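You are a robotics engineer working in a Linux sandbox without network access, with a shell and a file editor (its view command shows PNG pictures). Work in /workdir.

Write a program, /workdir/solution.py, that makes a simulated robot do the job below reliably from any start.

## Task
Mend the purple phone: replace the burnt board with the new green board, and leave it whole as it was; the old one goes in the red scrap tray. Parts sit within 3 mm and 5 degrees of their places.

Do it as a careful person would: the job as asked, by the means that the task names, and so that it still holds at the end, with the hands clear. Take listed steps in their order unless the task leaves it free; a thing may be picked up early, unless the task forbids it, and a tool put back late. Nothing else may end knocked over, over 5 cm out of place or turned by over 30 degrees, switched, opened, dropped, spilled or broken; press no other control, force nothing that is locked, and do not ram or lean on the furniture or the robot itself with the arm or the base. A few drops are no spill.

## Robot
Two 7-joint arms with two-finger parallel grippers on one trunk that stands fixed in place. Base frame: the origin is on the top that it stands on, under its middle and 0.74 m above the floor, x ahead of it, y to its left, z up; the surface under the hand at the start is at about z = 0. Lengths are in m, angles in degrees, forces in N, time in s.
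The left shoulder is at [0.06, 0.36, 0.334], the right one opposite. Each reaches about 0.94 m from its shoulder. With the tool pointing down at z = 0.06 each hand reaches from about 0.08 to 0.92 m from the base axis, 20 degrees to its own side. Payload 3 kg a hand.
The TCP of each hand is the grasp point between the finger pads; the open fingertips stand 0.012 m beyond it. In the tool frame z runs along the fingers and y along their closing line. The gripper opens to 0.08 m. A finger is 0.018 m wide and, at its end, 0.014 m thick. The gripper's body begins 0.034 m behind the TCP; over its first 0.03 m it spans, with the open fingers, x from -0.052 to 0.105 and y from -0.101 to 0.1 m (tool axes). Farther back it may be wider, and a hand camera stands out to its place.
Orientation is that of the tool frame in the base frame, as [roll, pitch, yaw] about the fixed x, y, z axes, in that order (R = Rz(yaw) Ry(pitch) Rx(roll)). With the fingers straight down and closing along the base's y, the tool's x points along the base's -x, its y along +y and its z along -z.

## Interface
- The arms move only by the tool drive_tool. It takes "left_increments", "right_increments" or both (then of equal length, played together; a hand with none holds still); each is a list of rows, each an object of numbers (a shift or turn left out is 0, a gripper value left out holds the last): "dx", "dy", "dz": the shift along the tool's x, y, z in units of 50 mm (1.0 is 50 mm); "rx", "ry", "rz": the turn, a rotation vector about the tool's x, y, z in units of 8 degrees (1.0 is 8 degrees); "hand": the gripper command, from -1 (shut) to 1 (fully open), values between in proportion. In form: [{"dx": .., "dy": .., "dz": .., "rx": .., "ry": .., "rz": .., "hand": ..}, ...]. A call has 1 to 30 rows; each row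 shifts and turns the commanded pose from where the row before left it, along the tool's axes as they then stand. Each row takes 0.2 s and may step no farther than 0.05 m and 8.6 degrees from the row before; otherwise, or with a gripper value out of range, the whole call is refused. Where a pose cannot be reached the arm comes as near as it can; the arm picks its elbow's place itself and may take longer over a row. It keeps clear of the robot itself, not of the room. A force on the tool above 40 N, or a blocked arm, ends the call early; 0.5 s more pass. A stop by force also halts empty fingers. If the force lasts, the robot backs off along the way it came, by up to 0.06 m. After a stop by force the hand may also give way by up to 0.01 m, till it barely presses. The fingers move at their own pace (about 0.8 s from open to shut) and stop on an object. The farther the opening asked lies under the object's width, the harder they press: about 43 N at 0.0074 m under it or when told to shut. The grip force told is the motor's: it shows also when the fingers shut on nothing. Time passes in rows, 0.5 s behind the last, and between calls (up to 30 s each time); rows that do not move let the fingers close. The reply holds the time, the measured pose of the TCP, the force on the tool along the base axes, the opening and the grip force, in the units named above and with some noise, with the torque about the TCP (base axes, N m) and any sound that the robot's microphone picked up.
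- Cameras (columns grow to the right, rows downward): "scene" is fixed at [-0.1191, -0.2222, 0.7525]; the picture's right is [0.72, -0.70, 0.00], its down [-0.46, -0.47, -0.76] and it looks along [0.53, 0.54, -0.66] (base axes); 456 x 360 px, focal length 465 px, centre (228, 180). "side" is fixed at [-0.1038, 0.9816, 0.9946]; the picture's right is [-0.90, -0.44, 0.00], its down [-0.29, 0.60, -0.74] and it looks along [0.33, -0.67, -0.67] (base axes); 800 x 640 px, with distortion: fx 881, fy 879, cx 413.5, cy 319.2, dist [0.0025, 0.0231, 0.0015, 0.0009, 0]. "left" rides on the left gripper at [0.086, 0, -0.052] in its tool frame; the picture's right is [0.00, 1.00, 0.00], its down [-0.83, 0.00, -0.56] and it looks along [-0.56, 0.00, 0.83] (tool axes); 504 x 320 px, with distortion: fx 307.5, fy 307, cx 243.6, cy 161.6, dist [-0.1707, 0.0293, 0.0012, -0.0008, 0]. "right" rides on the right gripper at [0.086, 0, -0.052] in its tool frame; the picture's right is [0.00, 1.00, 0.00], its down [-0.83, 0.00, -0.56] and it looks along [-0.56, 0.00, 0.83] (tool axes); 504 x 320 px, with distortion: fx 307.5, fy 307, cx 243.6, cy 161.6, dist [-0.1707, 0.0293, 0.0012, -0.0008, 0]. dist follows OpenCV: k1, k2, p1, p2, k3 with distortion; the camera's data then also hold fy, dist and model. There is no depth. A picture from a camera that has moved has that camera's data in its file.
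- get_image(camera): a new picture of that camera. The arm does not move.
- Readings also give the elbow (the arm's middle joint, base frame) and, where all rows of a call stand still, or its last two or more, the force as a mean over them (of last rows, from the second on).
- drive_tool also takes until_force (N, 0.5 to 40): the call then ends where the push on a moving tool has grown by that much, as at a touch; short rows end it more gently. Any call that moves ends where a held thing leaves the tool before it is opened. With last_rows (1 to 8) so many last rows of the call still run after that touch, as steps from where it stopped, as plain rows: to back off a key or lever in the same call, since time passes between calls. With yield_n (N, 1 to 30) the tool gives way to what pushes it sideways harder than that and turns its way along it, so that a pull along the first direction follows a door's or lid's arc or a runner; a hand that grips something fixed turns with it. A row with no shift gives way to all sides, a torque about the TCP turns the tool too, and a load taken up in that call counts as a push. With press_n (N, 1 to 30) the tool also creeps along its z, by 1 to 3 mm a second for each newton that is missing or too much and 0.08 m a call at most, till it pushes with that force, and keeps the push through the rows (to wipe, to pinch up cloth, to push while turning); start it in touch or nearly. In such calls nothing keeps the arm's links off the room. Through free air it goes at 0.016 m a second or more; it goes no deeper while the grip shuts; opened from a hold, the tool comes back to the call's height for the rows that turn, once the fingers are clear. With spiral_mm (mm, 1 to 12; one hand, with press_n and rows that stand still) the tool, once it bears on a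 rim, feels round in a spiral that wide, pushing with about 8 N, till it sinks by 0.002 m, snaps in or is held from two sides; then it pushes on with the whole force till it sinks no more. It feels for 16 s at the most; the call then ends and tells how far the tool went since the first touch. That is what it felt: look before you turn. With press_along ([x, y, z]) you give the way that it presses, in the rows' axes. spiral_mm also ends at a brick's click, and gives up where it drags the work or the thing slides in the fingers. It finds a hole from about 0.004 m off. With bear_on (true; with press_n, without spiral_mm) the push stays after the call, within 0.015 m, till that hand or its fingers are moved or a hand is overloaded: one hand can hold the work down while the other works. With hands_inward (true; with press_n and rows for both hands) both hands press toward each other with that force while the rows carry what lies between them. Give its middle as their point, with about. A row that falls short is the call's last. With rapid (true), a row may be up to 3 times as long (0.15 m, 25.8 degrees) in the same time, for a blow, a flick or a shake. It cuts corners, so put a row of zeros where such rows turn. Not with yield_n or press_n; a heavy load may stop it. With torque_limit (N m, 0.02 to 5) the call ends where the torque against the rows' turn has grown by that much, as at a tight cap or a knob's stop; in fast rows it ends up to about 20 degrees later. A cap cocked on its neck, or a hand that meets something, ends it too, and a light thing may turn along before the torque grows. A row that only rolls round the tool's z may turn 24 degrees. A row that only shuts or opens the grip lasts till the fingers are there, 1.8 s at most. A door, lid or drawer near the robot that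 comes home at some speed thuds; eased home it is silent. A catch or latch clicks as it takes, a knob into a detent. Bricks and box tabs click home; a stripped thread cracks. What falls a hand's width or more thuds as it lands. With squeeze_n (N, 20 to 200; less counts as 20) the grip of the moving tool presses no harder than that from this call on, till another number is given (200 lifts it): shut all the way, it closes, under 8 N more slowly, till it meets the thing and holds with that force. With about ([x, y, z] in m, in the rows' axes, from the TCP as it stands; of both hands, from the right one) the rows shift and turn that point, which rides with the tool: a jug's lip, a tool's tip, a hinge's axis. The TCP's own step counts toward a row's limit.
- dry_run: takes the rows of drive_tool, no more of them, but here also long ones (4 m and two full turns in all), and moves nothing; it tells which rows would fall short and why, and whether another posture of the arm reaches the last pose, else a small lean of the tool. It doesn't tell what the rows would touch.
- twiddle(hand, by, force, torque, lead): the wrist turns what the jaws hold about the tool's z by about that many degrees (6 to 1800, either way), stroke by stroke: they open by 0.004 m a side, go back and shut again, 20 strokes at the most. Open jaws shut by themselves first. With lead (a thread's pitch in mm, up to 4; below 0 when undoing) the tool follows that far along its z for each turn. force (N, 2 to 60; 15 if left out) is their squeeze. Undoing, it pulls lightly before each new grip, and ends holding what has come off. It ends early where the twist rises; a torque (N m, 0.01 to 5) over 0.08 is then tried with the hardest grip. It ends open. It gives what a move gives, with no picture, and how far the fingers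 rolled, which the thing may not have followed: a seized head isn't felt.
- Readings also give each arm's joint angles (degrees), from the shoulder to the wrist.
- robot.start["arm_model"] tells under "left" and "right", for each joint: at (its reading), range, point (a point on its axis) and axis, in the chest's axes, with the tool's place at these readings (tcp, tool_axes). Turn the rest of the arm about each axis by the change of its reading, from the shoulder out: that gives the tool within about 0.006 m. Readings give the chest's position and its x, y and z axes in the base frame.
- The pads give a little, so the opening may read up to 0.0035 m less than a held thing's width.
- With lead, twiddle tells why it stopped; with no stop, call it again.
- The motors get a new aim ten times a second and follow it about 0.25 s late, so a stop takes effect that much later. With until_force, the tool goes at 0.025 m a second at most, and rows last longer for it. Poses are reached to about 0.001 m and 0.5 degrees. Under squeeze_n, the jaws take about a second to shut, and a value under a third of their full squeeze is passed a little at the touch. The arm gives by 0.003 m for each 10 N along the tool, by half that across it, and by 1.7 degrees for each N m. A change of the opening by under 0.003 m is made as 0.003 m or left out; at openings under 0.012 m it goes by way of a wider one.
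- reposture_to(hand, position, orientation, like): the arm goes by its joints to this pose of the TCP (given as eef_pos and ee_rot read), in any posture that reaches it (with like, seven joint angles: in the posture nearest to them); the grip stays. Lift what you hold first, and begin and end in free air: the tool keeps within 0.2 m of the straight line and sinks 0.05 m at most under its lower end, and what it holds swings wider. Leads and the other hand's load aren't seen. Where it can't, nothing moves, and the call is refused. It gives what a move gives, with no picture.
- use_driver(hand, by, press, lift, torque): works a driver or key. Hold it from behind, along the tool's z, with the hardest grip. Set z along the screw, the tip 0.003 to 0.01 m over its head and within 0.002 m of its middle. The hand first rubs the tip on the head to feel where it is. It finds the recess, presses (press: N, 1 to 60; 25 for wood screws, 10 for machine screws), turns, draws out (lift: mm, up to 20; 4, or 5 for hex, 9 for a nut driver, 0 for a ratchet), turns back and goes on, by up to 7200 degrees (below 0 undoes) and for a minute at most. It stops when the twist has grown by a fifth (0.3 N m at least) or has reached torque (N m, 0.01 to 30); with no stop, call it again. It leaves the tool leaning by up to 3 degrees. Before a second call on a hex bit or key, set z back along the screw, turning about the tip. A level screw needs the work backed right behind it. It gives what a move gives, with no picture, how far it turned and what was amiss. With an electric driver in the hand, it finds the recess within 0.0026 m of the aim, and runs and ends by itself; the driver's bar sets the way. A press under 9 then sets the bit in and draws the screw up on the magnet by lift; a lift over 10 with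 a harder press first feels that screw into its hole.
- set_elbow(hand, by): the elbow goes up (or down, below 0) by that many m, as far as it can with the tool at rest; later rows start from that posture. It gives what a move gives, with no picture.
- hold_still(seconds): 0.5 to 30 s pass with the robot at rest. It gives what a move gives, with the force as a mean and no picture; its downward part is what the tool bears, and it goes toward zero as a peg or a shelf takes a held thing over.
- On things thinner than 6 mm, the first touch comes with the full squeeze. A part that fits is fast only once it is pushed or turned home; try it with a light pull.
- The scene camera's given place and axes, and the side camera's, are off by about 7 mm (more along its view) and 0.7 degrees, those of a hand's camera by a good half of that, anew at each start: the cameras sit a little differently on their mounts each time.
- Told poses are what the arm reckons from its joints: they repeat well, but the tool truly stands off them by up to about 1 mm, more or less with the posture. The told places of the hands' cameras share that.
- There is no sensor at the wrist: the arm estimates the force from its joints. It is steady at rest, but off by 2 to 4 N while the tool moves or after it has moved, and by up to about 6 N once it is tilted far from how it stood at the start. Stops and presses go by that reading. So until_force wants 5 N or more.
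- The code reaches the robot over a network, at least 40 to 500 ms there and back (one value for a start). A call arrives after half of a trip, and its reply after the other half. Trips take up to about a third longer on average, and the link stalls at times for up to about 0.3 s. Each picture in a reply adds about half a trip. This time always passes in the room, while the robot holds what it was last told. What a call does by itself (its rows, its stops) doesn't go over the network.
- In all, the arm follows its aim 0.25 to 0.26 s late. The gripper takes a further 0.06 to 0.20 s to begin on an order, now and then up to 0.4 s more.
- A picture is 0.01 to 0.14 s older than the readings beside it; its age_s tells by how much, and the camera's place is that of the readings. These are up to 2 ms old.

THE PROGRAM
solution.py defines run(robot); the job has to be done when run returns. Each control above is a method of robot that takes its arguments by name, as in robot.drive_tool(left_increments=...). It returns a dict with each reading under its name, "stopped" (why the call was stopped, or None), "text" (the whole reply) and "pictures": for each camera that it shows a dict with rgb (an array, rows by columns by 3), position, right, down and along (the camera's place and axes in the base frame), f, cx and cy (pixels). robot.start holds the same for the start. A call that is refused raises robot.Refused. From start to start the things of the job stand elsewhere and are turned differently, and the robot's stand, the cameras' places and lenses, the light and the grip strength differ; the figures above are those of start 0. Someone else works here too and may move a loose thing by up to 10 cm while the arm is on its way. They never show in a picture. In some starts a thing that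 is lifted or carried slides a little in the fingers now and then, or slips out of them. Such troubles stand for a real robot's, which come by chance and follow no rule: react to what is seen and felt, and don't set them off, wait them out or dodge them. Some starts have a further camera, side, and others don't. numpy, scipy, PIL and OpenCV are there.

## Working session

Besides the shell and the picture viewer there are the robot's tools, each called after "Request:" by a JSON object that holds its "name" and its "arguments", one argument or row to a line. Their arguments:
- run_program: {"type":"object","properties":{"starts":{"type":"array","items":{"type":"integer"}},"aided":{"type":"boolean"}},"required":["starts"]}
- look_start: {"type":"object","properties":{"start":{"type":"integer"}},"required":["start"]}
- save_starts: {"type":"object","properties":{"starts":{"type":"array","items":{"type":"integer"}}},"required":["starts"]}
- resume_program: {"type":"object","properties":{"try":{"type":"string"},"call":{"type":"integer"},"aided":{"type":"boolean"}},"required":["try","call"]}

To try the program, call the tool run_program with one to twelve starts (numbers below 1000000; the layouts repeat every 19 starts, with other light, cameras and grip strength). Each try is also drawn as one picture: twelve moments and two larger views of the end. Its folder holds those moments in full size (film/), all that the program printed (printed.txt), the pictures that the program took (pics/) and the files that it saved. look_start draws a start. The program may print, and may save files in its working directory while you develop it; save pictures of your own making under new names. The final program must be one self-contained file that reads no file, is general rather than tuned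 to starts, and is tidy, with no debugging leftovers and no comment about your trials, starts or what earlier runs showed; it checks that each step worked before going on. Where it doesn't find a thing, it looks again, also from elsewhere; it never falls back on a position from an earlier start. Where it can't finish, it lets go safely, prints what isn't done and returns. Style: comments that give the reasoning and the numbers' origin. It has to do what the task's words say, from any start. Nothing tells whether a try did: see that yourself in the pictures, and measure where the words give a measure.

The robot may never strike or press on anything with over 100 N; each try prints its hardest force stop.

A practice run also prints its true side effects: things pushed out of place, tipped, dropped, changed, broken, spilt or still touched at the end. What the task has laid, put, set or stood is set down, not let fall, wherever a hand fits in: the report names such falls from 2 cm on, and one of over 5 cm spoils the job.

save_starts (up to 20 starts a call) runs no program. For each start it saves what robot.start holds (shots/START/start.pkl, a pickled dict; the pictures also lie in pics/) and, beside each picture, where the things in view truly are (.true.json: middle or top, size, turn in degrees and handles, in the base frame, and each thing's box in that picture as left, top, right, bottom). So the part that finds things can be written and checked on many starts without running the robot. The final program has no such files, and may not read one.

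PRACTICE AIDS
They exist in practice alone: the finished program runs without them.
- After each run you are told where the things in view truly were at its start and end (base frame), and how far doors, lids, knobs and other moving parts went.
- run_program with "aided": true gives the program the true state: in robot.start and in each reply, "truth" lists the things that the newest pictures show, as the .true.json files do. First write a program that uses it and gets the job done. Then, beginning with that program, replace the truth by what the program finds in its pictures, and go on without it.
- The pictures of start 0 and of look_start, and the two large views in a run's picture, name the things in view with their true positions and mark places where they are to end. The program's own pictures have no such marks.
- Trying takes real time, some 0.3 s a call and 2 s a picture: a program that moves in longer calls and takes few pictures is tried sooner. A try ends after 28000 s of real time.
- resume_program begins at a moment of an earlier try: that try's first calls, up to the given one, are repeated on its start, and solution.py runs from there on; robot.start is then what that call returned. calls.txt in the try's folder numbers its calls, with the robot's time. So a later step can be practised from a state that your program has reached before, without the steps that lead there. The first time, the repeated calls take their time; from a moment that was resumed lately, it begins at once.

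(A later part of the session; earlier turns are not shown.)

```bash
cd /workdir; cat src/p3_vision.py src/p4_hand.py
```

```text
# ---------------------------------------------------------------------------------------- vision

def camera_frame(picture):
    axes = np.column_stack([picture["right"], picture["down"], picture["along"]])
    return pose(picture["position"], Rotation.from_matrix(axes).as_rotvec(degrees=True))


class View:
    """A picture of the hand camera, with the tool's frame and opening at that moment."""

    def __init__(self, picture, tool, gap, mount):
        self.rgb = picture["rgb"].astype(np.float32)
        self.lens, self.tool, self.gap = picture, tool, gap
        self.set_mount(mount)

    def set_mount(self, mount):
        self.camera = self.tool @ mount
        self.into_camera = inv(self.camera)

    def project(self, points):
        lens, ray = self.lens, apply(self.into_camera, points)
        depth = np.maximum(ray[..., 2], 0.001)
        x, y = ray[..., 0] / depth, ray[..., 1] / depth
        k1, k2, p1, p2, k3 = lens.get("dist", np.zeros(5))
        r2 = np.minimum(x * x + y * y, 2.0)  # the lens formula folds back far outside the picture
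        gain = 1 + r2 * (k1 + r2 * (k2 + r2 * k3))
        u = x * gain + 2 * p1 * x * y + p2 * (r2 + 2 * x * x)
        v = y * gain + 2 * p2 * x * y + p1 * (r2 + 2 * y * y)
        fx, fy = lens["f"], lens.get("fy", lens["f"])
        return np.stack([fx * u + lens["cx"], fy * v + lens["cy"]], -1)

    def shows(self, points, behind_fingers=False):
        """Which points lie in the picture and, unless that is allowed, not behind a finger."""
        pixels = self.project(points)
        seen = ((pixels > 3) & (pixels < np.subtract(self.rgb.shape[1::-1], 4))).all(-1)
        if not behind_fingers:
            into_tool = inv(self.tool)
            eye = apply(into_tool, self.camera[:3, 3])
            ray = apply(into_tool, points) - eye
            for x in (0.009, 0.0, -0.009):  # a finger's front, middle and back
                share = (x - eye[0]) / np.minimum(ray[..., 0], -1e-6)
                y = np.abs(eye[1] + share * ray[..., 1]) - self.gap / 2
                z = eye[2] + share * ray[..., 2]
                thick = np.where(z < -0.004, 0.04, 0.015)  # it widens above its pad
                seen &= ~((share < 1.02) & (z < 0.013) & (y > -0.0008) & (y < thick))
        return seen

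    def colours(self, points):
        pixels = self.project(points).astype(np.float32)
        return cv2.remap(self.rgb, pixels[..., 0], pixels[..., 1], cv2.INTER_LINEAR)


class Match:
    """The picture's edges that lie within reach pixels of a shape's points, sought across them."""

    def __init__(self, view, shape, frame, reach):
        place, tangent, step, drop = np.split(shape.edges, (3, 6, 9), axis=1)
        eye = apply(inv(frame), view.camera[:3, 3])
        wall_shows = ((eye - place) * np.cross(tangent, (0, 0, 1))).sum(1, keepdims=True) > 0
        self.points = place - wall_shows * drop * (0, 0, 1)
        pixels = view.project(apply(frame, self.points))
        along = view.project(apply(frame, self.points + 0.1 * MM * tangent)) - pixels
        along /= norm(along, axis=1, keepdims=True) + 1e-12
        self.across = np.c_[-along[:, 1], along[:, 0]]

        # Colour profiles in half pixels, each a mean over 4 px along the edge against the grain.
        offsets = np.arange(-reach - 1.5, reach + 1.6, 0.5)
        grid = (pixels[:, None, None] + offsets[:, None, None] * self.across[:, None, None]
                + np.arange(-1.5, 2)[:, None] * along[:, None, None])
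        grid = grid.reshape(len(place), -1, 2).astype(np.float32)
        profile = cv2.remap(view.rgb, grid[..., 0], grid[..., 1], cv2.INTER_CUBIC,
                            borderMode=cv2.BORDER_REPLICATE).reshape(len(place), -1, 4, 3).mean(2)
        slope = (profile[:, 4:] + profile[:, 3:-1] - profile[:, 1:-3] - profile[:, :-4]) / 2
        slope = np.where(step.any(1, keepdims=True), (slope * step[:, None]).sum(2),
                         norm(slope, axis=2))

        # The strongest peak, nearer ones preferred, placed finely by a parabola.
        before, peak, after, offsets = slope[:, :-2], slope[:, 1:-1], slope[:, 2:], offsets[3:-3]
        peak = np.where((peak >= before) & (peak > after), peak, 0)
        index = (peak * np.exp(-0.5 * (offsets / (0.8 * reach)) ** 2)).argmax(1)
        before, peak, after = (a[np.arange(len(place)), index] for a in (before, peak, after))
        fine = 0.25 * (before - after) / np.minimum(before - 2 * peak + after, -1e-6)
        miss = offsets[index] + np.clip(fine, -0.25, 0.25)
        self.found = pixels + miss[:, None] * self.across

        # The grain gives steps of up to about 4 grey levels. A shape without patches is the
        # fingers' own, which they cannot hide.
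        self.seen = view.shows(apply(frame, self.points), behind_fingers=not shape.patches)
        self.weight = self.seen * np.clip((peak - 4) / 15, 0, 1)
        self.agrees = self.seen & (peak > 7) & (np.abs(miss) < shape.slack)

    def errors(self, view, frame):
        pixels = view.project(apply(frame, self.points))
        return ((pixels - self.found) * self.across).sum(1) * self.weight


def agreement(sights):
    """The share of the visible edge points that have an edge within a pixel.

    Half of all points are counted at least, so that a thing mostly out of view can't score high.
    """
    matches = [Match(view, shape, frame, 2 * shape.slack) for view, shape, frame in sights]
    seen = np.concatenate([match.seen for match in matches])
    return sum(match.agrees.sum() for match in matches) / max(seen.sum(), len(seen) / 2)


def adjust(sights_for, spread, reaches):
    """Finds the numbers that lay drawings on pictures; returns them and the agreement.

    sights_for(numbers) lists (view, shape, frame), and spread is how far each number may be
    expected to lie from 0. The reach narrows from round to round, and so does the error beyond
    which a point counts less (robust Gauss-Newton).
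    """
    spread = np.asarray(spread, float)
    unit = np.eye(len(spread))
    scaled = np.zeros(len(spread))
    for reach in reaches:
        matches = [Match(*sight, reach) for sight in sights_for(scaled * spread)]

        def errors(trial):
            return np.concatenate([match.errors(view, frame) for match, (view, _, frame)
                                   in zip(matches, sights_for(trial * spread))])

        error = errors(scaled)
        slopes = np.column_stack([(errors(scaled + 0.001 * e) - error) / 0.001 for e in unit])
        for _ in range(5):
            weighted = slopes.T / (1 + (error / (0.2 * reach)) ** 2)
            change = np.linalg.solve(weighted @ slopes + unit, weighted @ error + scaled)
            scaled, error = scaled - change, error - slopes @ change
    return scaled * spread, agreement(sights_for(scaled * spread))


# How far a thing may be from where it is thought to be: shifts in mm, turns in degrees.
LYING = (4, 4, 0.3, 0.05, 0.05, 4)
HELD = (3, 0.5, 1, 0.3, 0.4, 0.7)
ASKEW = (4, 4, 4, 10, 10, 6)
WIDE = (10, 7, 5, 3, 2, 2)  # the reaches for a fit that starts from a rough guess
SURE, GOOD, FAIR = 0.8, 0.75, 0.66  # agreements that wrong fits hardly ever, seldom, at times reach


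def refine(views, shape, frame, spread, reaches=(7, 5, 3, 2, 2)):
    """The shape's frame as the pictures show it, starting from a near guess, and its agreement."""
    change, score = adjust(lambda change: [(view, shape, frame @ nudge(change)) for view in views],
                           spread, reaches)
    return frame @ nudge(change), score


def score_of(fit):
    return fit[1]


def track(view, shape, frame, spread):
    """As refine, but it also starts from up to 6 mm along x, where few edges give it a hold."""
    best = refine([view], shape, frame, spread)
    for shift in (-3, 3, -6, 6):
        if best[1] < SURE:
            start = frame @ level(shift * MM, 0)
            best = max(best, refine([view], shape, start, spread), key=score_of)
    return best


def hue_heavy(colours):
    """Colours with most of their brightness taken out, as shadows and glare change it most."""
    return colours - 0.6 * np.mean(colours, -1, keepdims=True)


def guesses(view, shape, around, radius, margin=3):
    """Level frames near the frame around where the view, seen from above, looks like the shape.

    So many cells of ground round it are compared too. At -1 only the marks on it count.
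    """
    x0, x1, y0, y1 = shape.bounds()
    cell = max(x1 - x0, y1 - y0) / 32
    xs, ys = (np.arange(a - margin * cell, b + (margin + 0.5) * cell, cell)
              for a, b in ((x0, x1), (y0, y1)))
    templates = []
    for ground in ("blue", "red", "grey"):  # the mat, the tray, or anything without colour
        template = np.full((len(xs), len(ys), 3), COLOURS[ground], np.float32)
        for a0, a1, b0, b1, colour in shape.patches:
            share = np.outer(np.clip(np.minimum(xs - a0, a1 - xs) / cell + 0.5, 0, 1),
                             np.clip(np.minimum(ys - b0, b1 - ys) / cell + 0.5, 0, 1))
            template += share[..., None] * (colour - template)
        if COLOURS[ground] != shape.patches[0][4]:  # red on red would match anything
            templates.append(hue_heavy(cv2.GaussianBlur(template, (0, 0), 0.6)))

    steps = int(radius / cell)
    wide_x, wide_y = (axis[0] + cell * np.arange(-steps, len(axis) + steps) for axis in (xs, ys))
    plane = np.stack(np.broadcast_arrays(wide_x[:, None], wide_y, shape.top), -1)
    found = []
    for yaw in np.arange(-shape.turn, shape.turn, 10):
        turned = level(*around[:3, 3], yaw_of(around) + yaw)
        points = apply(turned, plane)
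        seen, plan = view.shows(points), view.colours(points)
        if not seen.any():
            continue
        plan[~seen] = plan[seen].mean(0)
        plan = hue_heavy(cv2.GaussianBlur(plan, (0, 0), 0.6))
        likeness = np.max([cv2.matchTemplate(plan, t, cv2.TM_CCOEFF_NORMED) for t in templates], 0)
        likeness *= seen[len(xs) // 2:, len(ys) // 2:][:2 * steps + 1, :2 * steps + 1]
        for _ in range(2):  # the best two places, as a neighbour may look more alike
            row, column = np.unravel_index(likeness.argmax(), likeness.shape)
            found.append((likeness[row, column],
                          turned @ level((row - steps) * cell, (column - steps) * cell)))
            likeness[max(row - 8, 0):row + 9, max(column - 8, 0):column + 9] = 0
    best = []
    for _, frame in sorted(found, key=lambda entry: -entry[0]):
        if len(best) < 8 and not any(close_to(frame, other, 8 * cell, 25) for other in best):
            best.append(frame)
    return best


def level_fits(views, shape, around, radius):
    """Fits of the shape lying level, in any turn, within radius of around and at its height."""
    return [refine(views, shape, start, LYING, WIDE)
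            for view in views for start in guesses(view, shape, around, radius)]


def free_fits(views, shape, arounds, radius):
    """Fits of a shape that may also lean on something. Its height and tilt take two views."""
    leans = [pose(spin=(x, y, 0)) for x, y in ((0, 0), (20, 0), (-20, 0), (0, 20), (0, -20))]
    fits = []
    for view in views:
        starts = [start for around, margin in itertools.product(arounds, (3, -1))
                  for start in guesses(view, shape, around, radius, margin)]
        fits += [refine(views, shape, start, LYING, WIDE) for start in starts]
        rough = [refine([view], shape, start @ lean, ASKEW, WIDE)
                 for start, lean in itertools.product(starts, leans)]
        for frame, _ in sorted(rough, key=score_of)[-15:]:
            frame, score = refine(views, shape, frame, ASKEW, WIDE + (2, 2))
            fits.append((frame, score - 0.05))  # a freer fit always agrees a little better
    return fits


def marks_show(views, face, frame):
    """Whether a quarter of the edges inside a part's outline agree; hardly any do if it is plain."""
    x0, x1, y0, y1, _ = face.underside.patches[0]
    x, y = face.edges[:, :2].T
    inside = (x0 + MM < x) & (x < x1 - MM) & (y0 + MM < y) & (y < y1 - MM)
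    matches = [Match(view, face, frame, 2) for view in views]
    return sum(4 * m.agrees[inside].sum() - m.seen[inside].sum() for m in matches) > 0


def fallen_fits(views, face, arounds, radius):
    """A part's face and its underside, each with its fits.

    Much else has a plain outline, the part's own face too. So the underside has to lie level and
    where no face shows, and it counts as a good fit only if 0.93 of it agrees.
    """
    faces = [(frame, score) for frame, score in free_fits(views, face, arounds, radius)
             if score >= FAIR and marks_show(views, face, frame)]
    backs = [(frame, score - 0.93 + GOOD) for around in arounds
             for frame, score in level_fits(views, face.underside, around, radius)
             if not any(close_to(frame, other, 0.012, 181) for other, _ in faces)]
    return (face, faces), (face.underside, backs)


def tint(colours):
    """How far colours are from grey, and which way, whatever their brightness."""
    brightness = np.mean(colours, -1, keepdims=True)
    return (colours - brightness) / (brightness + 10)


def has_hue(colours, colour):
    """Gloss may wash a colour out to a fifth of its tint, so a little less than that is enough."""
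    full = tint(np.array(colour))
    return tint(colours) @ full > 0.15 * (full @ full)


def colour_fits(view, shape, frame):
    """A coloured thing must show its hue on a good third of it. That tells the boards apart."""
    x0, x1, y0, y1, colour = shape.patches[0]
    xs, ys = np.linspace(x0, x1, 12)[1:-1], np.linspace(y0, y1, 12)[1:-1]
    points = apply(frame, np.stack(np.broadcast_arrays(xs[:, None], ys, shape.top), -1))
    seen = view.shows(points)
    grey = np.ptp(colour) < 10
    return seen.any() and (grey or has_hue(view.colours(points)[seen], colour).mean() > 0.35)


def mount_from_fingers(views, told):
    """The camera's place on the hand, roughly, from where it sees the fingers.

    It may sit some mm off its told place, most along its view, so the fit has several starts.
    """
    fingers = [draw_fingers(view.gap) for view in views]
    best = told, 0.0
    for across, along in itertools.product((0, -6, 6), (0, -10, 10, -20, 20)):
        start = told @ level(0, across * MM, along * MM)

        def sights(change):
            for view in views:
                view.set_mount(start @ nudge(change))
            return [(view, shape, view.tool) for view, shape in zip(views, fingers)]

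        if best[1] < 0.95:
            change, score = adjust(sights, (5, 5, 10, 0.1, 0.1, 0.4), (20, 14, 10, 6, 4, 2))
            best = max(best, (start @ nudge(change), score), key=score_of)
    return best[0]


def mount_from_phone(views, mount, phone, frame):
    """The camera's place on the hand and the phone's frame, finely, and their agreement.

    The fingers fix the camera's place, and the level phone fixes its turn. The phone may shift
    from view to view, as the tool truly stands up to 1 mm off each told pose.
    """
    fingers = [draw_fingers(view.gap) for view in views]

    def sights(numbers):
        found = []
        for view, shape, shift in zip(views, fingers, numbers[7:].reshape(-1, 3)):
            view.set_mount(mount @ nudge(numbers[:6]))
            found.append((view, shape, view.tool))
            found.append((view, phone, frame @ level(*shift * MM, numbers[6])))
        return found

    spread = (3, 3, 3, 0.6, 0.6, 0.6, 2) + (3, 3, 3) * len(views)
    numbers, score = adjust(sights, spread, WIDE + (2,))
    shift = numbers[7:].reshape(-1, 3).mean(0)
    return mount @ nudge(numbers[:6]), frame @ level(*shift * MM, numbers[6]), score

# ------------------------------------------------------------------------------------------ hand

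# The figures here are the right arm's; the left arm is its mirror image.
# The wrist reaches from yaw -90 to beyond 270. Wide turns are made at this place, where the
# hand's corners, 0.15 m out, clear both arms' bases.
LEAST_YAW = -90
TURNING_PLACE = (0.32, 0.0)
SHOULDERS = ((0.06, -0.36), (0.06, 0.36))
WRIST = np.array([0, 0, -0.207])  # in the tool frame, from the arm model
TIP = 0.0124  # the TCP's height over a surface that the fingertips touch
# Places above the leaflet, which is 0.27 m tall, with joint angles that have the elbow up and a
# little outward. From the first the arm reaches the whole mat; at the second it is out of the way.
READY = ((0.36, 0.10, 0.33), (50, 0, 10, 120, 0, 55, 65))
PARKED = ((0.33, -0.66, 0.36), (-48, -20, 0, 130, 0, 70, -48))


def wrist_at_limit(tool):
    """Near LEAST_YAW the last joint is at its stop, and the elbow has to swing over to help."""
    return abs(yaw_of(tool) - LEAST_YAW) < 40


def cramp(points):
    """By how much the wrist at these points is too near the right shoulder.

    Within 0.35 m of it the elbow is folded to its limit. The arm then keeps shifting its posture,
    and the hand wobbles so much that a slow touch becomes a blow.
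    """
    return np.maximum(0.35 - norm(points[..., :2] - SHOULDERS[0], axis=-1), 0)


def grid(xs, ys, z):
    return np.stack(np.broadcast_arrays(np.array(xs)[:, None], ys, z), -1)


def hand_points(width, room):
    """Points of the tool frame that the hand's underside passes as it shuts by room to width."""
    inner, outer = width / 2 + MM, (width + room) / 2
    across = np.linspace(-10, 10, 7) * MM
    half = [grid(across, np.linspace(inner, outer + 0.015, 8), TIP),
            grid(across, np.linspace(outer, outer + 0.03, 6), -0.004),  # thicker above the pads
            grid(np.linspace(-0.052, 0.105, 9), np.linspace(0, 0.101, 6), -0.034)]  # the body
    half = np.vstack([points.reshape(-1, 3) for points in half])
    return np.vstack([half, half * (1, -1, 1)])


def row_between(start, goal):
    """A row for drive_tool, whose units are 0.05 m and 8 degrees."""
    change = inv(start) @ goal
    numbers = np.r_[change[:3, 3] / 0.05, spin_of(change) / 8].tolist()
    return dict(zip(("dx", "dy", "dz", "rx", "ry", "rz"), numbers))


def rows_between(start, goal, step):
    """Equal rows along a straight line, of step m and 7 degrees at most while 30 rows suffice."""
    shift, spin = (goal - start)[:3, 3], spin_of(inv(start) @ goal)
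    count = int(np.clip(np.ceil(max(norm(shift) / step, norm(spin) / 7)), 1, 30))
    way = [pose(shift * share) @ start @ pose(spin=spin * share)
           for share in np.linspace(0, 1, count + 1)]
    return [row_between(a, b) for a, b in zip(way, way[1:])]


class Hand:
    """One arm, with its latest readings. aim is the pose from which its next rows start."""

    def __init__(self, robot, side):
        self.robot, self.side = robot, side
        self.mirror = np.array([1, 1 if side == "right" else -1, 1])
        self.yaw = 0.0  # counted on beyond 180 degrees
        self.held_gap = 0.0  # the opening on what it holds, or 0
        self.open_catches = 0  # the catches heard to pop, less those heard to snap
        self.read(robot.start)
        self.aim = self.tool

    def read(self, reply):
        turn = Rotation.from_euler("xyz", reply[self.side + "_ee_rot"], degrees=True)
        self.tool = pose(reply[self.side + "_eef_pos"], turn.as_rotvec(degrees=True))
        if abs(self.tool[2, 1]) < 0.7:  # an upright y axis tells no yaw
            self.yaw += wrap(yaw_of(self.tool) - self.yaw)
        self.force = np.array(reply[self.side + "_force"])
        self.gap = reply[self.side + "_finger_gap"]
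        self.joints = reply[self.side + "_joint angles"]

    def call(self, control, **arguments):
        """Every call goes through here, since a sound may be told in any reply."""
        reply = getattr(self.robot, control)(**arguments)
        heard = " ".join(re.findall("heard:.*", reply["text"]))
        self.open_catches += heard.count("pop") - heard.count("snap")
        if self.side + "_eef_pos" in reply:
            self.read(reply)
        return reply

    def drive(self, rows, **options):
        """Plays rows. Returns whether a touch that until_force asked for ended them."""
        stopped = self.call("drive_tool", **{self.side + "_increments": rows}, **options)["stopped"]
        if stopped:
            self.aim = self.tool
        if self.gap < self.held_gap - 0.005:
            self.aim, self.held_gap = self.tool, 0.0
            raise Trouble("it left the fingers")
        if stopped and not ("until_force" in options and "force" in stopped):
            raise Trouble(stopped)
        return bool(stopped)

    def move(self, goal, step=0.03, trust=0.5, **options):
        """Goes straight to goal. Returns whether a touch ended the move.

        The share trust of the miss is made up for in the next move. Under load it must be 0, as
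        the miss is then the arm's give.
        """
        for _ in range(2):  # the arm may need a second go while it shifts its elbow
            if self.drive(rows_between(self.aim, goal, step), **options):
                return True
            if not trust or close_to(self.tool, goal, 0.003, 3):
                miss = inv(goal) @ self.tool
                self.aim = goal @ pose(trust * miss[:3, 3], trust * spin_of(miss))
                return False
            self.aim = self.tool
        raise Trouble("the arm fell short")

    def way_to(self, goal):
        """The poses on the way to goal: up, round by the side the wrist allows, across, down."""
        height = max(self.aim[2, 3], goal[2, 3])
        least = LEAST_YAW * self.mirror[1]
        turn = (yaw_of(goal) - least) % (360 * self.mirror[1]) + least - self.yaw
        way = [self.aim, at_height(self.aim, height)]
        if abs(turn) > 100:
            way += [down(*TURNING_PLACE, height, self.yaw + turn * third / 3) for third in range(4)]
        way.append(at_height(goal, height))
        return [b for a, b in zip(way, way[1:]) if not close_to(a, b, 0.003, 1)
                and not close_to(b, goal, 0.003, 1)] + [goal]

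    def travel(self, goal, step=0.03):
        for place in self.way_to(goal):
            self.move(place, step)

    def settle(self, place, joints):
        """Rises, and goes by its joints to READY or PARKED."""
        self.travel(down(0.38, self.tool[1, 3], 0.34))
        self.call("reposture_to", hand=self.side, position=(place * self.mirror).tolist(),
                  orientation=[180, 0, 180], like=list(joints))
        self.aim = self.tool

    def reaches(self, *goals):
        """Whether it could travel to the first of these poses and go on through the others."""
        way = [self.aim] + self.way_to(goals[0]) + list(goals[1:])
        rows = [row_between(a, b) for a, b in zip(way, way[1:])]
        return "fall short" not in self.call("dry_run", **{self.side + "_increments": rows})["text"]

    def grip(self, gap, **options):
        self.held_gap = 0.0
        self.drive([{"hand": float(np.clip(gap / 0.04 - 1, -1, 1))}], **options)

    def lower(self, goal, beyond):
        """Goes down to goal and that far beyond it, or till it touches.

        The last 8 mm take 4 mm a second, since the arm's mass makes a blow of any faster touch.
        The force is told up to 4 N off, so a touch is twice that.
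        """
        if self.aim[2, 3] > goal[2, 3] + 0.01:
            self.move(up(0.008) @ goal, until_force=8)
        self.move(up(-beyond) @ goal, step=0.0008, trust=0, until_force=8)

    def rise(self, height):
        """Straight up to that height, if it is lower."""
        if self.tool[2, 3] < height - 0.001:
            self.move(at_height(self.aim, height), step=0.01, trust=0)

    def let_go(self):
        """Opens a little. What it still holds is first lowered till it touches."""
        if self.held_gap:
            self.move(at_height(self.aim, TIP), step=0.001, trust=0, until_force=8)
        self.grip(self.gap + 0.008)
        self.aim = self.tool

    def press(self, limit, catches):
        """From a touch, pushes down till only so many catches are open, with limit N more at most.

        The arm gives 0.3 mm a newton along the tool, so a step of 1.2 mm adds 4 N. Across it
        gives half that; following that give lets the part slide into its seat. Afterwards the
        push is eased to a few N but not lifted, or the fingers would pull the part out again.
        """
        rest, floor = self.force, self.tool[2, 3] - 0.006
        for _ in range(20):
            load = self.force - rest
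            if self.open_catches <= catches or load[2] > limit or self.tool[2, 3] < floor:
                break
            self.move(level(*load[:2] * 0.15 * MM, -1.2 * MM) @ self.aim, trust=0)
        for _ in range(3):
            load = self.force - rest
            if load[2] > 7:
                ease = level(*load[:2] * 0.12 * MM, (load[2] - 3) * 0.3 * MM)
                self.move(ease @ self.aim, step=0.002, trust=0)
```

```bash
cd /workdir; sed -n 1,380p src/p5_job.py
```

```text
# ------------------------------------------------------------------------------------------- job

CARRY = 0.044  # a carried part's underside: 4 mm over the whole phone, and under 5 cm over the mat
HOVER = 0.052  # the empty hand's lowest point: 12 mm over the phone
SUPPORTS = (0.0, 0.0135, 0.034)  # the mat, the board's rest or the holder's base, the open phone
GRIP = 40  # N; the pull that frees a part is borne by the pads' friction alone
MOVED = 0.11  # someone may move a thing by 0.1 m
CELL = 0.005  # the grain of the plan of the mat
SLOPE = 1.4  # the leaflet behind the mat leans back at 54 degrees
MEETING = (0.38, 0.0, 0.19)  # here both hands can lie level and point at each other

# Poses (x, y, z, yaw, lean) that together show the bench between the robot and the leaflet.
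SURVEY = ((0.35, 0.12, 0.32, 0, 35), (0.30, 0.22, 0.24, 0, 30), (0.33, -0.04, 0.24, 0, 25))
# Two lower poses round a place, from which even the speaker is 14 px wide. Their rays cross at 25
# degrees, and both show 0.14 by 0.2 m.
SEARCH_LOOKS = ((0.025, -0.035, 0.11, 0, 25), (-0.01, 0.035, 0.11, 0, 10))
SEARCH_PLACES = list(itertools.product((0.27, 0.39), (-0.18, -0.05, 0.08, 0.21, 0.34)))
# Poses over the phone that differ enough to tell the camera's shifts from its turns.
CALIBRATION = ((-0.03, 0, 0.13, 0, 0), (0.03, 0, 0.12, 0, 25),
               (-0.03, 0, 0.09, -30, 0), (-0.03, 0, 0.09, 30, 0))


class Thing:
    def __init__(self, name, shape):
        self.name, self.shape = name, shape
        self.frame = None  # where it was last seen


class Part(Thing):
    """A part of the phone. These numbers are given in mm:

    home: its seat's x and z in the holder's frame.
    spot: where it is best laid aside, as x from the robot and y from the holder.
    grasp, pull: the TCP's x and z in its own frame, for putting it in and for pulling it out. At
    z = 13.6 the fingertips end 1.2 mm above its underside, and so above the phone's rim.
    """

    def __init__(self, name, shape, home, spot, grasp=(0, 13.6), pull=None):
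        super().__init__(name, shape)
        self.face = shape  # shape is its underside while it lies upside down
        self.spot, self.home = np.multiply(spot, MM), level(home[0] * MM, 0, home[1] * MM)
        self.grasp, self.pull = (down(x * MM, 0, z * MM) for x, z in (grasp, pull or grasp))
        self.seated = True

    def middle(self):
        """The middle of its top."""
        x0, x1, _, _ = self.shape.bounds()
        return np.array([(x0 + x1) / 2, 0, self.shape.top])

    def width(self, grasp):
        x0, x1, y0, y1, _ = self.shape.blocks[0]
        return y1 - y0 if abs(grasp[1, 1]) > 0.7 else x1 - x0

    def grasps(self):
        """Ways to grip it, as (cost, kind, grasp): its own grasp turned, leaned, rolled and slid.

        A turn by 90 degrees grips it by its ends. Each departure from its own grasp costs about
        as much as a millimetre of bite. Grasps of one kind need the same reach of the arm.
        """
        x0, x1, *_ = self.shape.blocks[0]
        for turn, lean, roll, slide in itertools.product(
                (0, 180, 90, 270), (0, 15, 25, -15), (0, 12, -12), (0, 5, -5, 18, -18)):
            width = self.width(level(0, 0, 0, turn))
            if width < 0.07:  # the fingers open to 0.08 m
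                x = (x0 + x1) / 2 if turn % 180 else self.grasp[0, 3]
                z = self.grasp[2, 3] - TIP - width / 2 * np.sin(np.radians(abs(roll)))
                tips = level(x, 0, z, turn) @ pose((slide * MM, 0, 0), (roll, 0, 0))
                cost = (turn != 0) + (turn == 270) + abs(lean) / 40 + abs(roll) / 12
                cost += min(abs(slide) / 7, 1)
                yield cost, (turn, lean), tips @ down(0, 0, 0, 0, lean) @ up(-TIP)

    def bite(self, grasp):
        """How deep, in mm, the worse of the two pads holds it, as a mean over its best 5 mm."""
        x0, x1, y0, y1, top = self.shape.blocks[0]
        sides = np.array([1, -1]) * (self.width(grasp) / 2 - 2 * MM)
        x, y, z = apply(grasp, grid(np.arange(-9, 10) * MM, sides, TIP)).T
        depth = np.clip(top - z, 0, top) * ((x0 < x) & (x < x1) & (y0 < y) & (y < y1))
        return np.sort(depth)[:, -5:].mean(1).min() / MM


class Job:
    def __init__(self, robot):
        self.robot, self.hand, self.helper = robot, Hand(robot, "right"), Hand(robot, "left")
        self.told_mount = inv(self.hand.tool) @ camera_frame(robot.start["pictures"]["right"])
        self.mount = self.told_mount
        self.survey = []  # the first wide views
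        self.plan = self.bare = None  # points on the bench, and which of them show bare mat
        self.leaflet = np.inf  # the x of its foot
        self.held, self.hold = None, None  # the part in the hand, and its frame in the tool's
        self.hold_seen = False  # whether the last picture bore that frame out
        self.failed = []  # the tool's poses in grasps that did not work

        self.holder = Thing("phone", draw_phone())
        self.tray = Thing("scrap tray", draw_tray())
        self.rest = Thing("board's rest", draw_rest())
        # The spots leave room round each part, and no part is carried over another.
        self.cover = Part("back cover", draw_cover(), (0, 30), (385, -215))
        # The pads are twice as wide as the speaker, so they grip it off its middle: clear of the
        # battery's guides when pulling, and clear of the board's blocks when putting it in.
        self.covering = [
            self.cover,
            Part("aerial", draw_aerial(), (-49.5, 31), (315, -122), (0, 14)),
            Part("battery", draw_battery(), (-6, 32), (392, -122), (0, 13.3)),
            Part("speaker", draw_speaker(), (-43.4, 32), (268, -120), (4, 13.5), (-2.5, 13.2))]
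        self.old = Part("burnt board", draw_board("brown", "gold", "black"), (-51, 31), (200, 0))
        self.new = Part("new board", draw_board("green", "silver", "silver"), (-51, 31), (200, 0))
        self.new.seated = False
        self.parts = self.covering + [self.old, self.new]

    # ----- looking

    def look(self):
        picture = self.hand.call("get_image", camera="right")["pictures"]["right"]
        tool = camera_frame(picture) @ inv(self.told_mount)
        return View(picture, tool, self.hand.gap, self.mount)

    def look_from(self, place):
        self.hand.travel(place)
        return self.look()

    def mat(self):
        """The mat's height as the arm reckons it."""
        return 0.0 if self.holder.frame is None else self.holder.frame[2, 3]

    def seat(self, part):
        return self.holder.frame @ part.home

    def note(self, thing, frame):
        """Notes where a thing is. The holder is a surer guide to seated parts than their edges."""
        thing.frame = frame
        for part in self.parts:
            if part.seated and thing is self.holder:
                part.frame = self.seat(part)

    def placed(self):
        """All things whose place is known."""
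        things = [self.holder, self.tray, self.rest] + self.parts
        return [thing for thing in things if thing.frame is not None]

    def accept(self, view, thing, fits, least):
        """Takes the best fit that has the thing's colour as its frame, if it agrees well enough."""
        for frame, score in sorted(fits, key=score_of, reverse=True):
            mistaken = thing is self.old and colour_fits(view, self.new.shape, frame)
            mistaken |= frame[0, 3] > self.leaflet  # the leaflet has pictures of the parts
            if score >= least and colour_fits(view, thing.shape, frame) and not mistaken:
                self.note(thing, frame)
                return score
        return 0.0

    def see(self, view, thing, least=0.0):
        """Measures a thing where it is expected. Returns the agreement, or 0 if it is not there."""
        fit = track(view, thing.shape, thing.frame, LYING)
        return self.accept(view, thing, [fit], max(thing.shape.fair, least))

    def sight(self, view, thing):
        """Finds a thing that may have been moved: in this view, or else from elsewhere."""
        score = self.see(view, thing)
        if score < SURE:
            fits = level_fits([view], thing.shape, thing.frame, MOVED)
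            if not self.accept(view, thing, fits, max(SURE, score + 0.1)) and not score:
                self.hunt(thing)

    def search(self, thing):
        """Yields places, each with two views: the thing's last place, then ever farther ones."""
        x, y = SURVEY[0][:2] if thing.frame is None else thing.frame[:2, 3]
        places = [(np.clip(x, 0.24, 0.40), y)]  # nearer or farther, the arm can't look from above
        places += sorted(SEARCH_PLACES, key=lambda place: np.hypot(place[0] - x, place[1] - y))
        if not self.held:
            self.hand.grip(0.08)  # takes the fingers out of the picture's middle
        for place in places:
            looks = [level(*place) @ down(*look) for look in SEARCH_LOOKS]
            if self.hand.reaches(*looks):
                yield level(*place, self.mat()), [self.look_from(look) for look in looks]

    def hunt(self, thing):
        """Finds a thing that is not where it was. A fair fit is used only if no good one shows."""
        best, side = 0.0, thing.shape
        for place, views in self.search(thing):
            if isinstance(thing, Part):
                self.see(views[0], self.holder, SURE)  # whatever went wrong may have shifted it
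                sides = fallen_fits(views, thing.face, [up(z) @ place for z in SUPPORTS], MOVED)
            else:
                sides = [(side, level_fits(views, side, place, MOVED))]
            for shape, fits in sides:
                thing.shape = shape
                fits = [fit for fit in fits if self.borne(thing, fit[0])]
                score = self.accept(views[0], thing, fits, max(best, FAIR))
                if score:
                    best, side = score, shape
            thing.shape = side
            if best >= GOOD:
                return
        if not best:
            raise Stuck(f"the {thing.name} was not found")

    def borne(self, thing, frame):
        """Whether a thing could lie there: on something known, or on the rest if that was moved."""
        x0, x1, y0, y1 = thing.shape.bounds()
        points = apply(frame, grid(np.linspace(x0, x1, 5), np.linspace(y0, y1, 5), 0))
        return self.clearance(points.reshape(-1, 3), thing) < SUPPORTS[1] + 0.004

    def measure_hold(self, view):
        """Sees how the held part sits in the fingers, where it may have slid or swung."""
        part = self.held
        part.frame = view.tool @ self.hold
        fits = [track(view, part.shape, part.frame, HELD)]
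        if fits[0][1] < SURE:
            frame, score = track(view, part.shape, part.frame, ASKEW)
            fits.append((frame, score - 0.1))
        self.hold_seen = self.accept(view, part, fits, part.shape.fair) > 0
        self.hold = inv(view.tool) @ part.frame

    # ----- getting ready

    def get_ready(self):
        """Moves the left hand aside, calibrates the right camera and finds the three things."""
        self.helper.travel(down(*PARKED[0] * self.helper.mirror))
        self.hand.settle(*READY)
        self.survey = [self.look_from(down(*place)) for place in SURVEY]
        self.set_mount(mount_from_fingers(self.survey, self.told_mount))
        self.find(self.holder)
        self.calibrate()
        self.map_mat()
        self.find(self.tray)
        self.find(self.new, SUPPORTS[1])
        if self.new.frame[2, 3] > self.mat() + SUPPORTS[1] / 2:
            self.rest.frame = at_height(self.new.frame, self.mat())

    def set_mount(self, mount):
        self.mount = mount
        for view in self.survey:
            view.set_mount(mount)

    def map_mat(self):
        """Notes where the first views show bare mat, and where the leaflet stands behind it.

        The leaflet's foot is taken from a strip right of the holder, where nothing else stands.
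        """
        self.plan = grid(np.arange(0.14, 0.56, CELL), np.arange(-0.35, 0.4, CELL), self.mat())
        blue = np.any([view.shows(self.plan) & has_hue(view.colours(self.plan), COLOURS["blue"])
                       for view in self.survey], 0)
        self.bare = cv2.medianBlur(blue.astype(np.uint8), 3)  # drops the mat's printed lines
        beside = np.abs(self.plan[0, :, 1] - self.holder.frame[1, 3] + 0.14) < 0.07
        ends = (self.plan[..., 0] * self.bare).max(0)[beside]
        self.leaflet = max(np.percentile(ends, 10), self.holder.frame[0, 3] + 0.11)

    def find(self, thing, height=0.0):
        for view, place in zip(self.survey, SURVEY):
            around = level(place[0] - 0.04, place[1], self.mat() + height)
            if self.accept(view, thing, level_fits([view], thing.shape, around, place[2]), GOOD):
                return
        self.hunt(thing)

    def calibrate(self):
        holder = self.holder
        for _ in range(3):
            views = [self.look_from(holder.frame @ down(*place)) for place in CALIBRATION]
            mount, frame, score = mount_from_phone(views, self.mount, holder.shape, holder.frame)
            if score >= SURE and colour_fits(views[0], self.cover.shape, frame @ self.cover.home):
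                self.set_mount(mount)
                self.note(holder, frame)
                return
            self.hunt(holder)
        raise Stuck("the phone could not be measured")

    # ----- taking a part

    def take(self, part):
        """Grips a part wherever it is, and lifts it to the carrying height."""
        hand = self.hand
        for _ in range(5):
            grasp = self.approach(part)
            if grasp is not None:
                break
        else:
            raise Trouble("it does not stay where it was seen")
        catches = hand.open_catches
        hand.grip(part.width(grasp) - 0.02, squeeze_n=GRIP)
        if not -0.003 < hand.gap - part.width(grasp) < 0.004:  # the pads give by about 1 mm
            self.failed.append(hand.tool)
            raise Trouble(f"the fingers closed to {hand.gap / MM:.0f} mm")
        hand.held_gap = hand.gap
        self.held, self.hold = part, inv(grasp)
        if self.in_seat(part):
            self.pull(part, catches)
        else:
            hand.move(up(max(self.mat() + CARRY - part.frame[2, 3], 0.008)) @ hand.aim, step=0.01)
        self.rise(CARRY)
        self.measure_hold(self.look())

    def in_seat(self, part):
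        return part.seated or close_to(part.frame, self.seat(part), 0.003, 5)

    def approach(self, part):
        """Brings the open fingers round a part. Returns the grasp, or None for another go."""
        hand = self.hand
        guide = self.holder if part.seated else part
        grasp, room = self.choose_grasp(part)
        hand.grip(part.width(grasp) + room if room else 0.08)
        view = self.look_from(self.above(part.frame @ grasp))
        self.sight(view, guide)
        if self.over_tray(part):
            self.sight(view, self.tray)

        grasp, room = self.choose_grasp(part)
        goal = part.frame @ grasp
        if not close_to(hand.tool, self.above(goal), 0.008, 10):
            return None
        if not room:
            self.drag(part, goal)
            self.hunt(part)
            return None
        if abs(hand.gap - part.width(grasp) - room) > 0.003:  # the gripper's least step
            hand.grip(part.width(grasp) + room)
        for back, step in ((0.012, 0.004), (0.005, 0.002), (0, 0.001)):  # ever more slowly
            if hand.move(goal @ up(-back), step=step, trust=0.8, until_force=8):
                grasp = grasp @ up((inv(goal) @ hand.tool)[2, 3])  # a touch ended it higher up
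                break

        # The fingers may hide most of a loose part; the opening on it then tells if it is there.
        seen = self.see(self.look(), guide)
        deep = close_to(hand.tool, goal, 0.002, 3)
        ready = (seen and deep) if part.seated else (deep or part.bite(grasp) > 2)
        if ready and close_to(hand.tool, part.frame @ grasp, 0.002, 3):
            return grasp
        self.failed.append(goal)
        raise Trouble("the fingers did not get round it")

    def raised(self, tool, height):
        """That pose of the tool, raised if need be till the whole hand is so high over the mat."""
        lowest = apply(tool, hand_points(0.06, 0.02))[:, 2].min()
        return up(max(self.mat() + height - lowest, 0)) @ tool

    def above(self, goal):
        return self.raised(goal @ up(-0.02), HOVER)

    def rise(self, height):
        self.hand.rise(self.raised(self.hand.tool, height)[2, 3])

    def clearance(self, points, without=None):
        """How far the lowest of these points stays above all that is known to lie under it."""
        least = np.min(points[:, 2] - np.maximum(self.mat(), SLOPE * (points[:, 0] - self.leaflet)))
        for thing in self.placed():
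            x, y, z = apply(inv(thing.frame), points).T
            for x0, x1, y0, y1, top in thing.shape.blocks if thing is not without else ():
                least = np.min(z[(x0 < x) & (x < x1) & (y0 < y) & (y < y1)] - top, initial=least)
        return least

    def choose_grasp(self, part):
        """The best grasp that the arm reaches, and the room by which the fingers open for it.

        Each is raised till the hand clears its surroundings, and must then still bite 2.5 mm deep.
        If none does, the room is 0 and the grasp is the place of the shut fingers on the part.
        """
        choices = [(-9, "pull", part.pull, 0.015)] if self.in_seat(part) else []
        for (cost, kind, grasp), room in itertools.product(part.grasps(), (0.015, 0.007)):
            points = hand_points(part.width(grasp), room)
            for _ in range(3):
                tool = part.frame @ grasp
                clear = self.clearance(apply(tool, points))
                if clear > 0.3 * MM or part.bite(grasp) < 2.5:
                    break
                grasp = grasp @ up(clear - 0.7 * MM)
            if clear > 0.3 * MM and part.bite(grasp) > 2.5:
                cost += abs(yaw_of(tool)) / 120 + tilt_of(tool) / 50 + (room < 0.01)
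                cost += cramp(apply(tool, WRIST)) / 0.04 + 2 * wrist_at_limit(tool)
                cost += sum(close_to(tool, other, 0.012, 35) for other in self.failed)
                cost -= 0.5 * close_to(tool, self.hand.tool, 0.07, 8)  # no dithering between two
                choices.append((cost - min(part.bite(grasp), 3.5), kind, grasp, room))
        for yaw in (0, 90):
            tool = down(*apply(part.frame, part.middle()), yaw)
            tool = up(-self.clearance(apply(tool, hand_points(0, 0)))) @ tool
            choices.append((9, yaw, inv(part.frame) @ tool, 0))
        tried = set()
        for _, kind, grasp, room in sorted(choices, key=lambda choice: choice[0]):
            goal = part.frame @ grasp
            if kind not in tried and self.hand.reaches(self.above(goal), goal):
                return grasp, room
            tried.add(kind)
```

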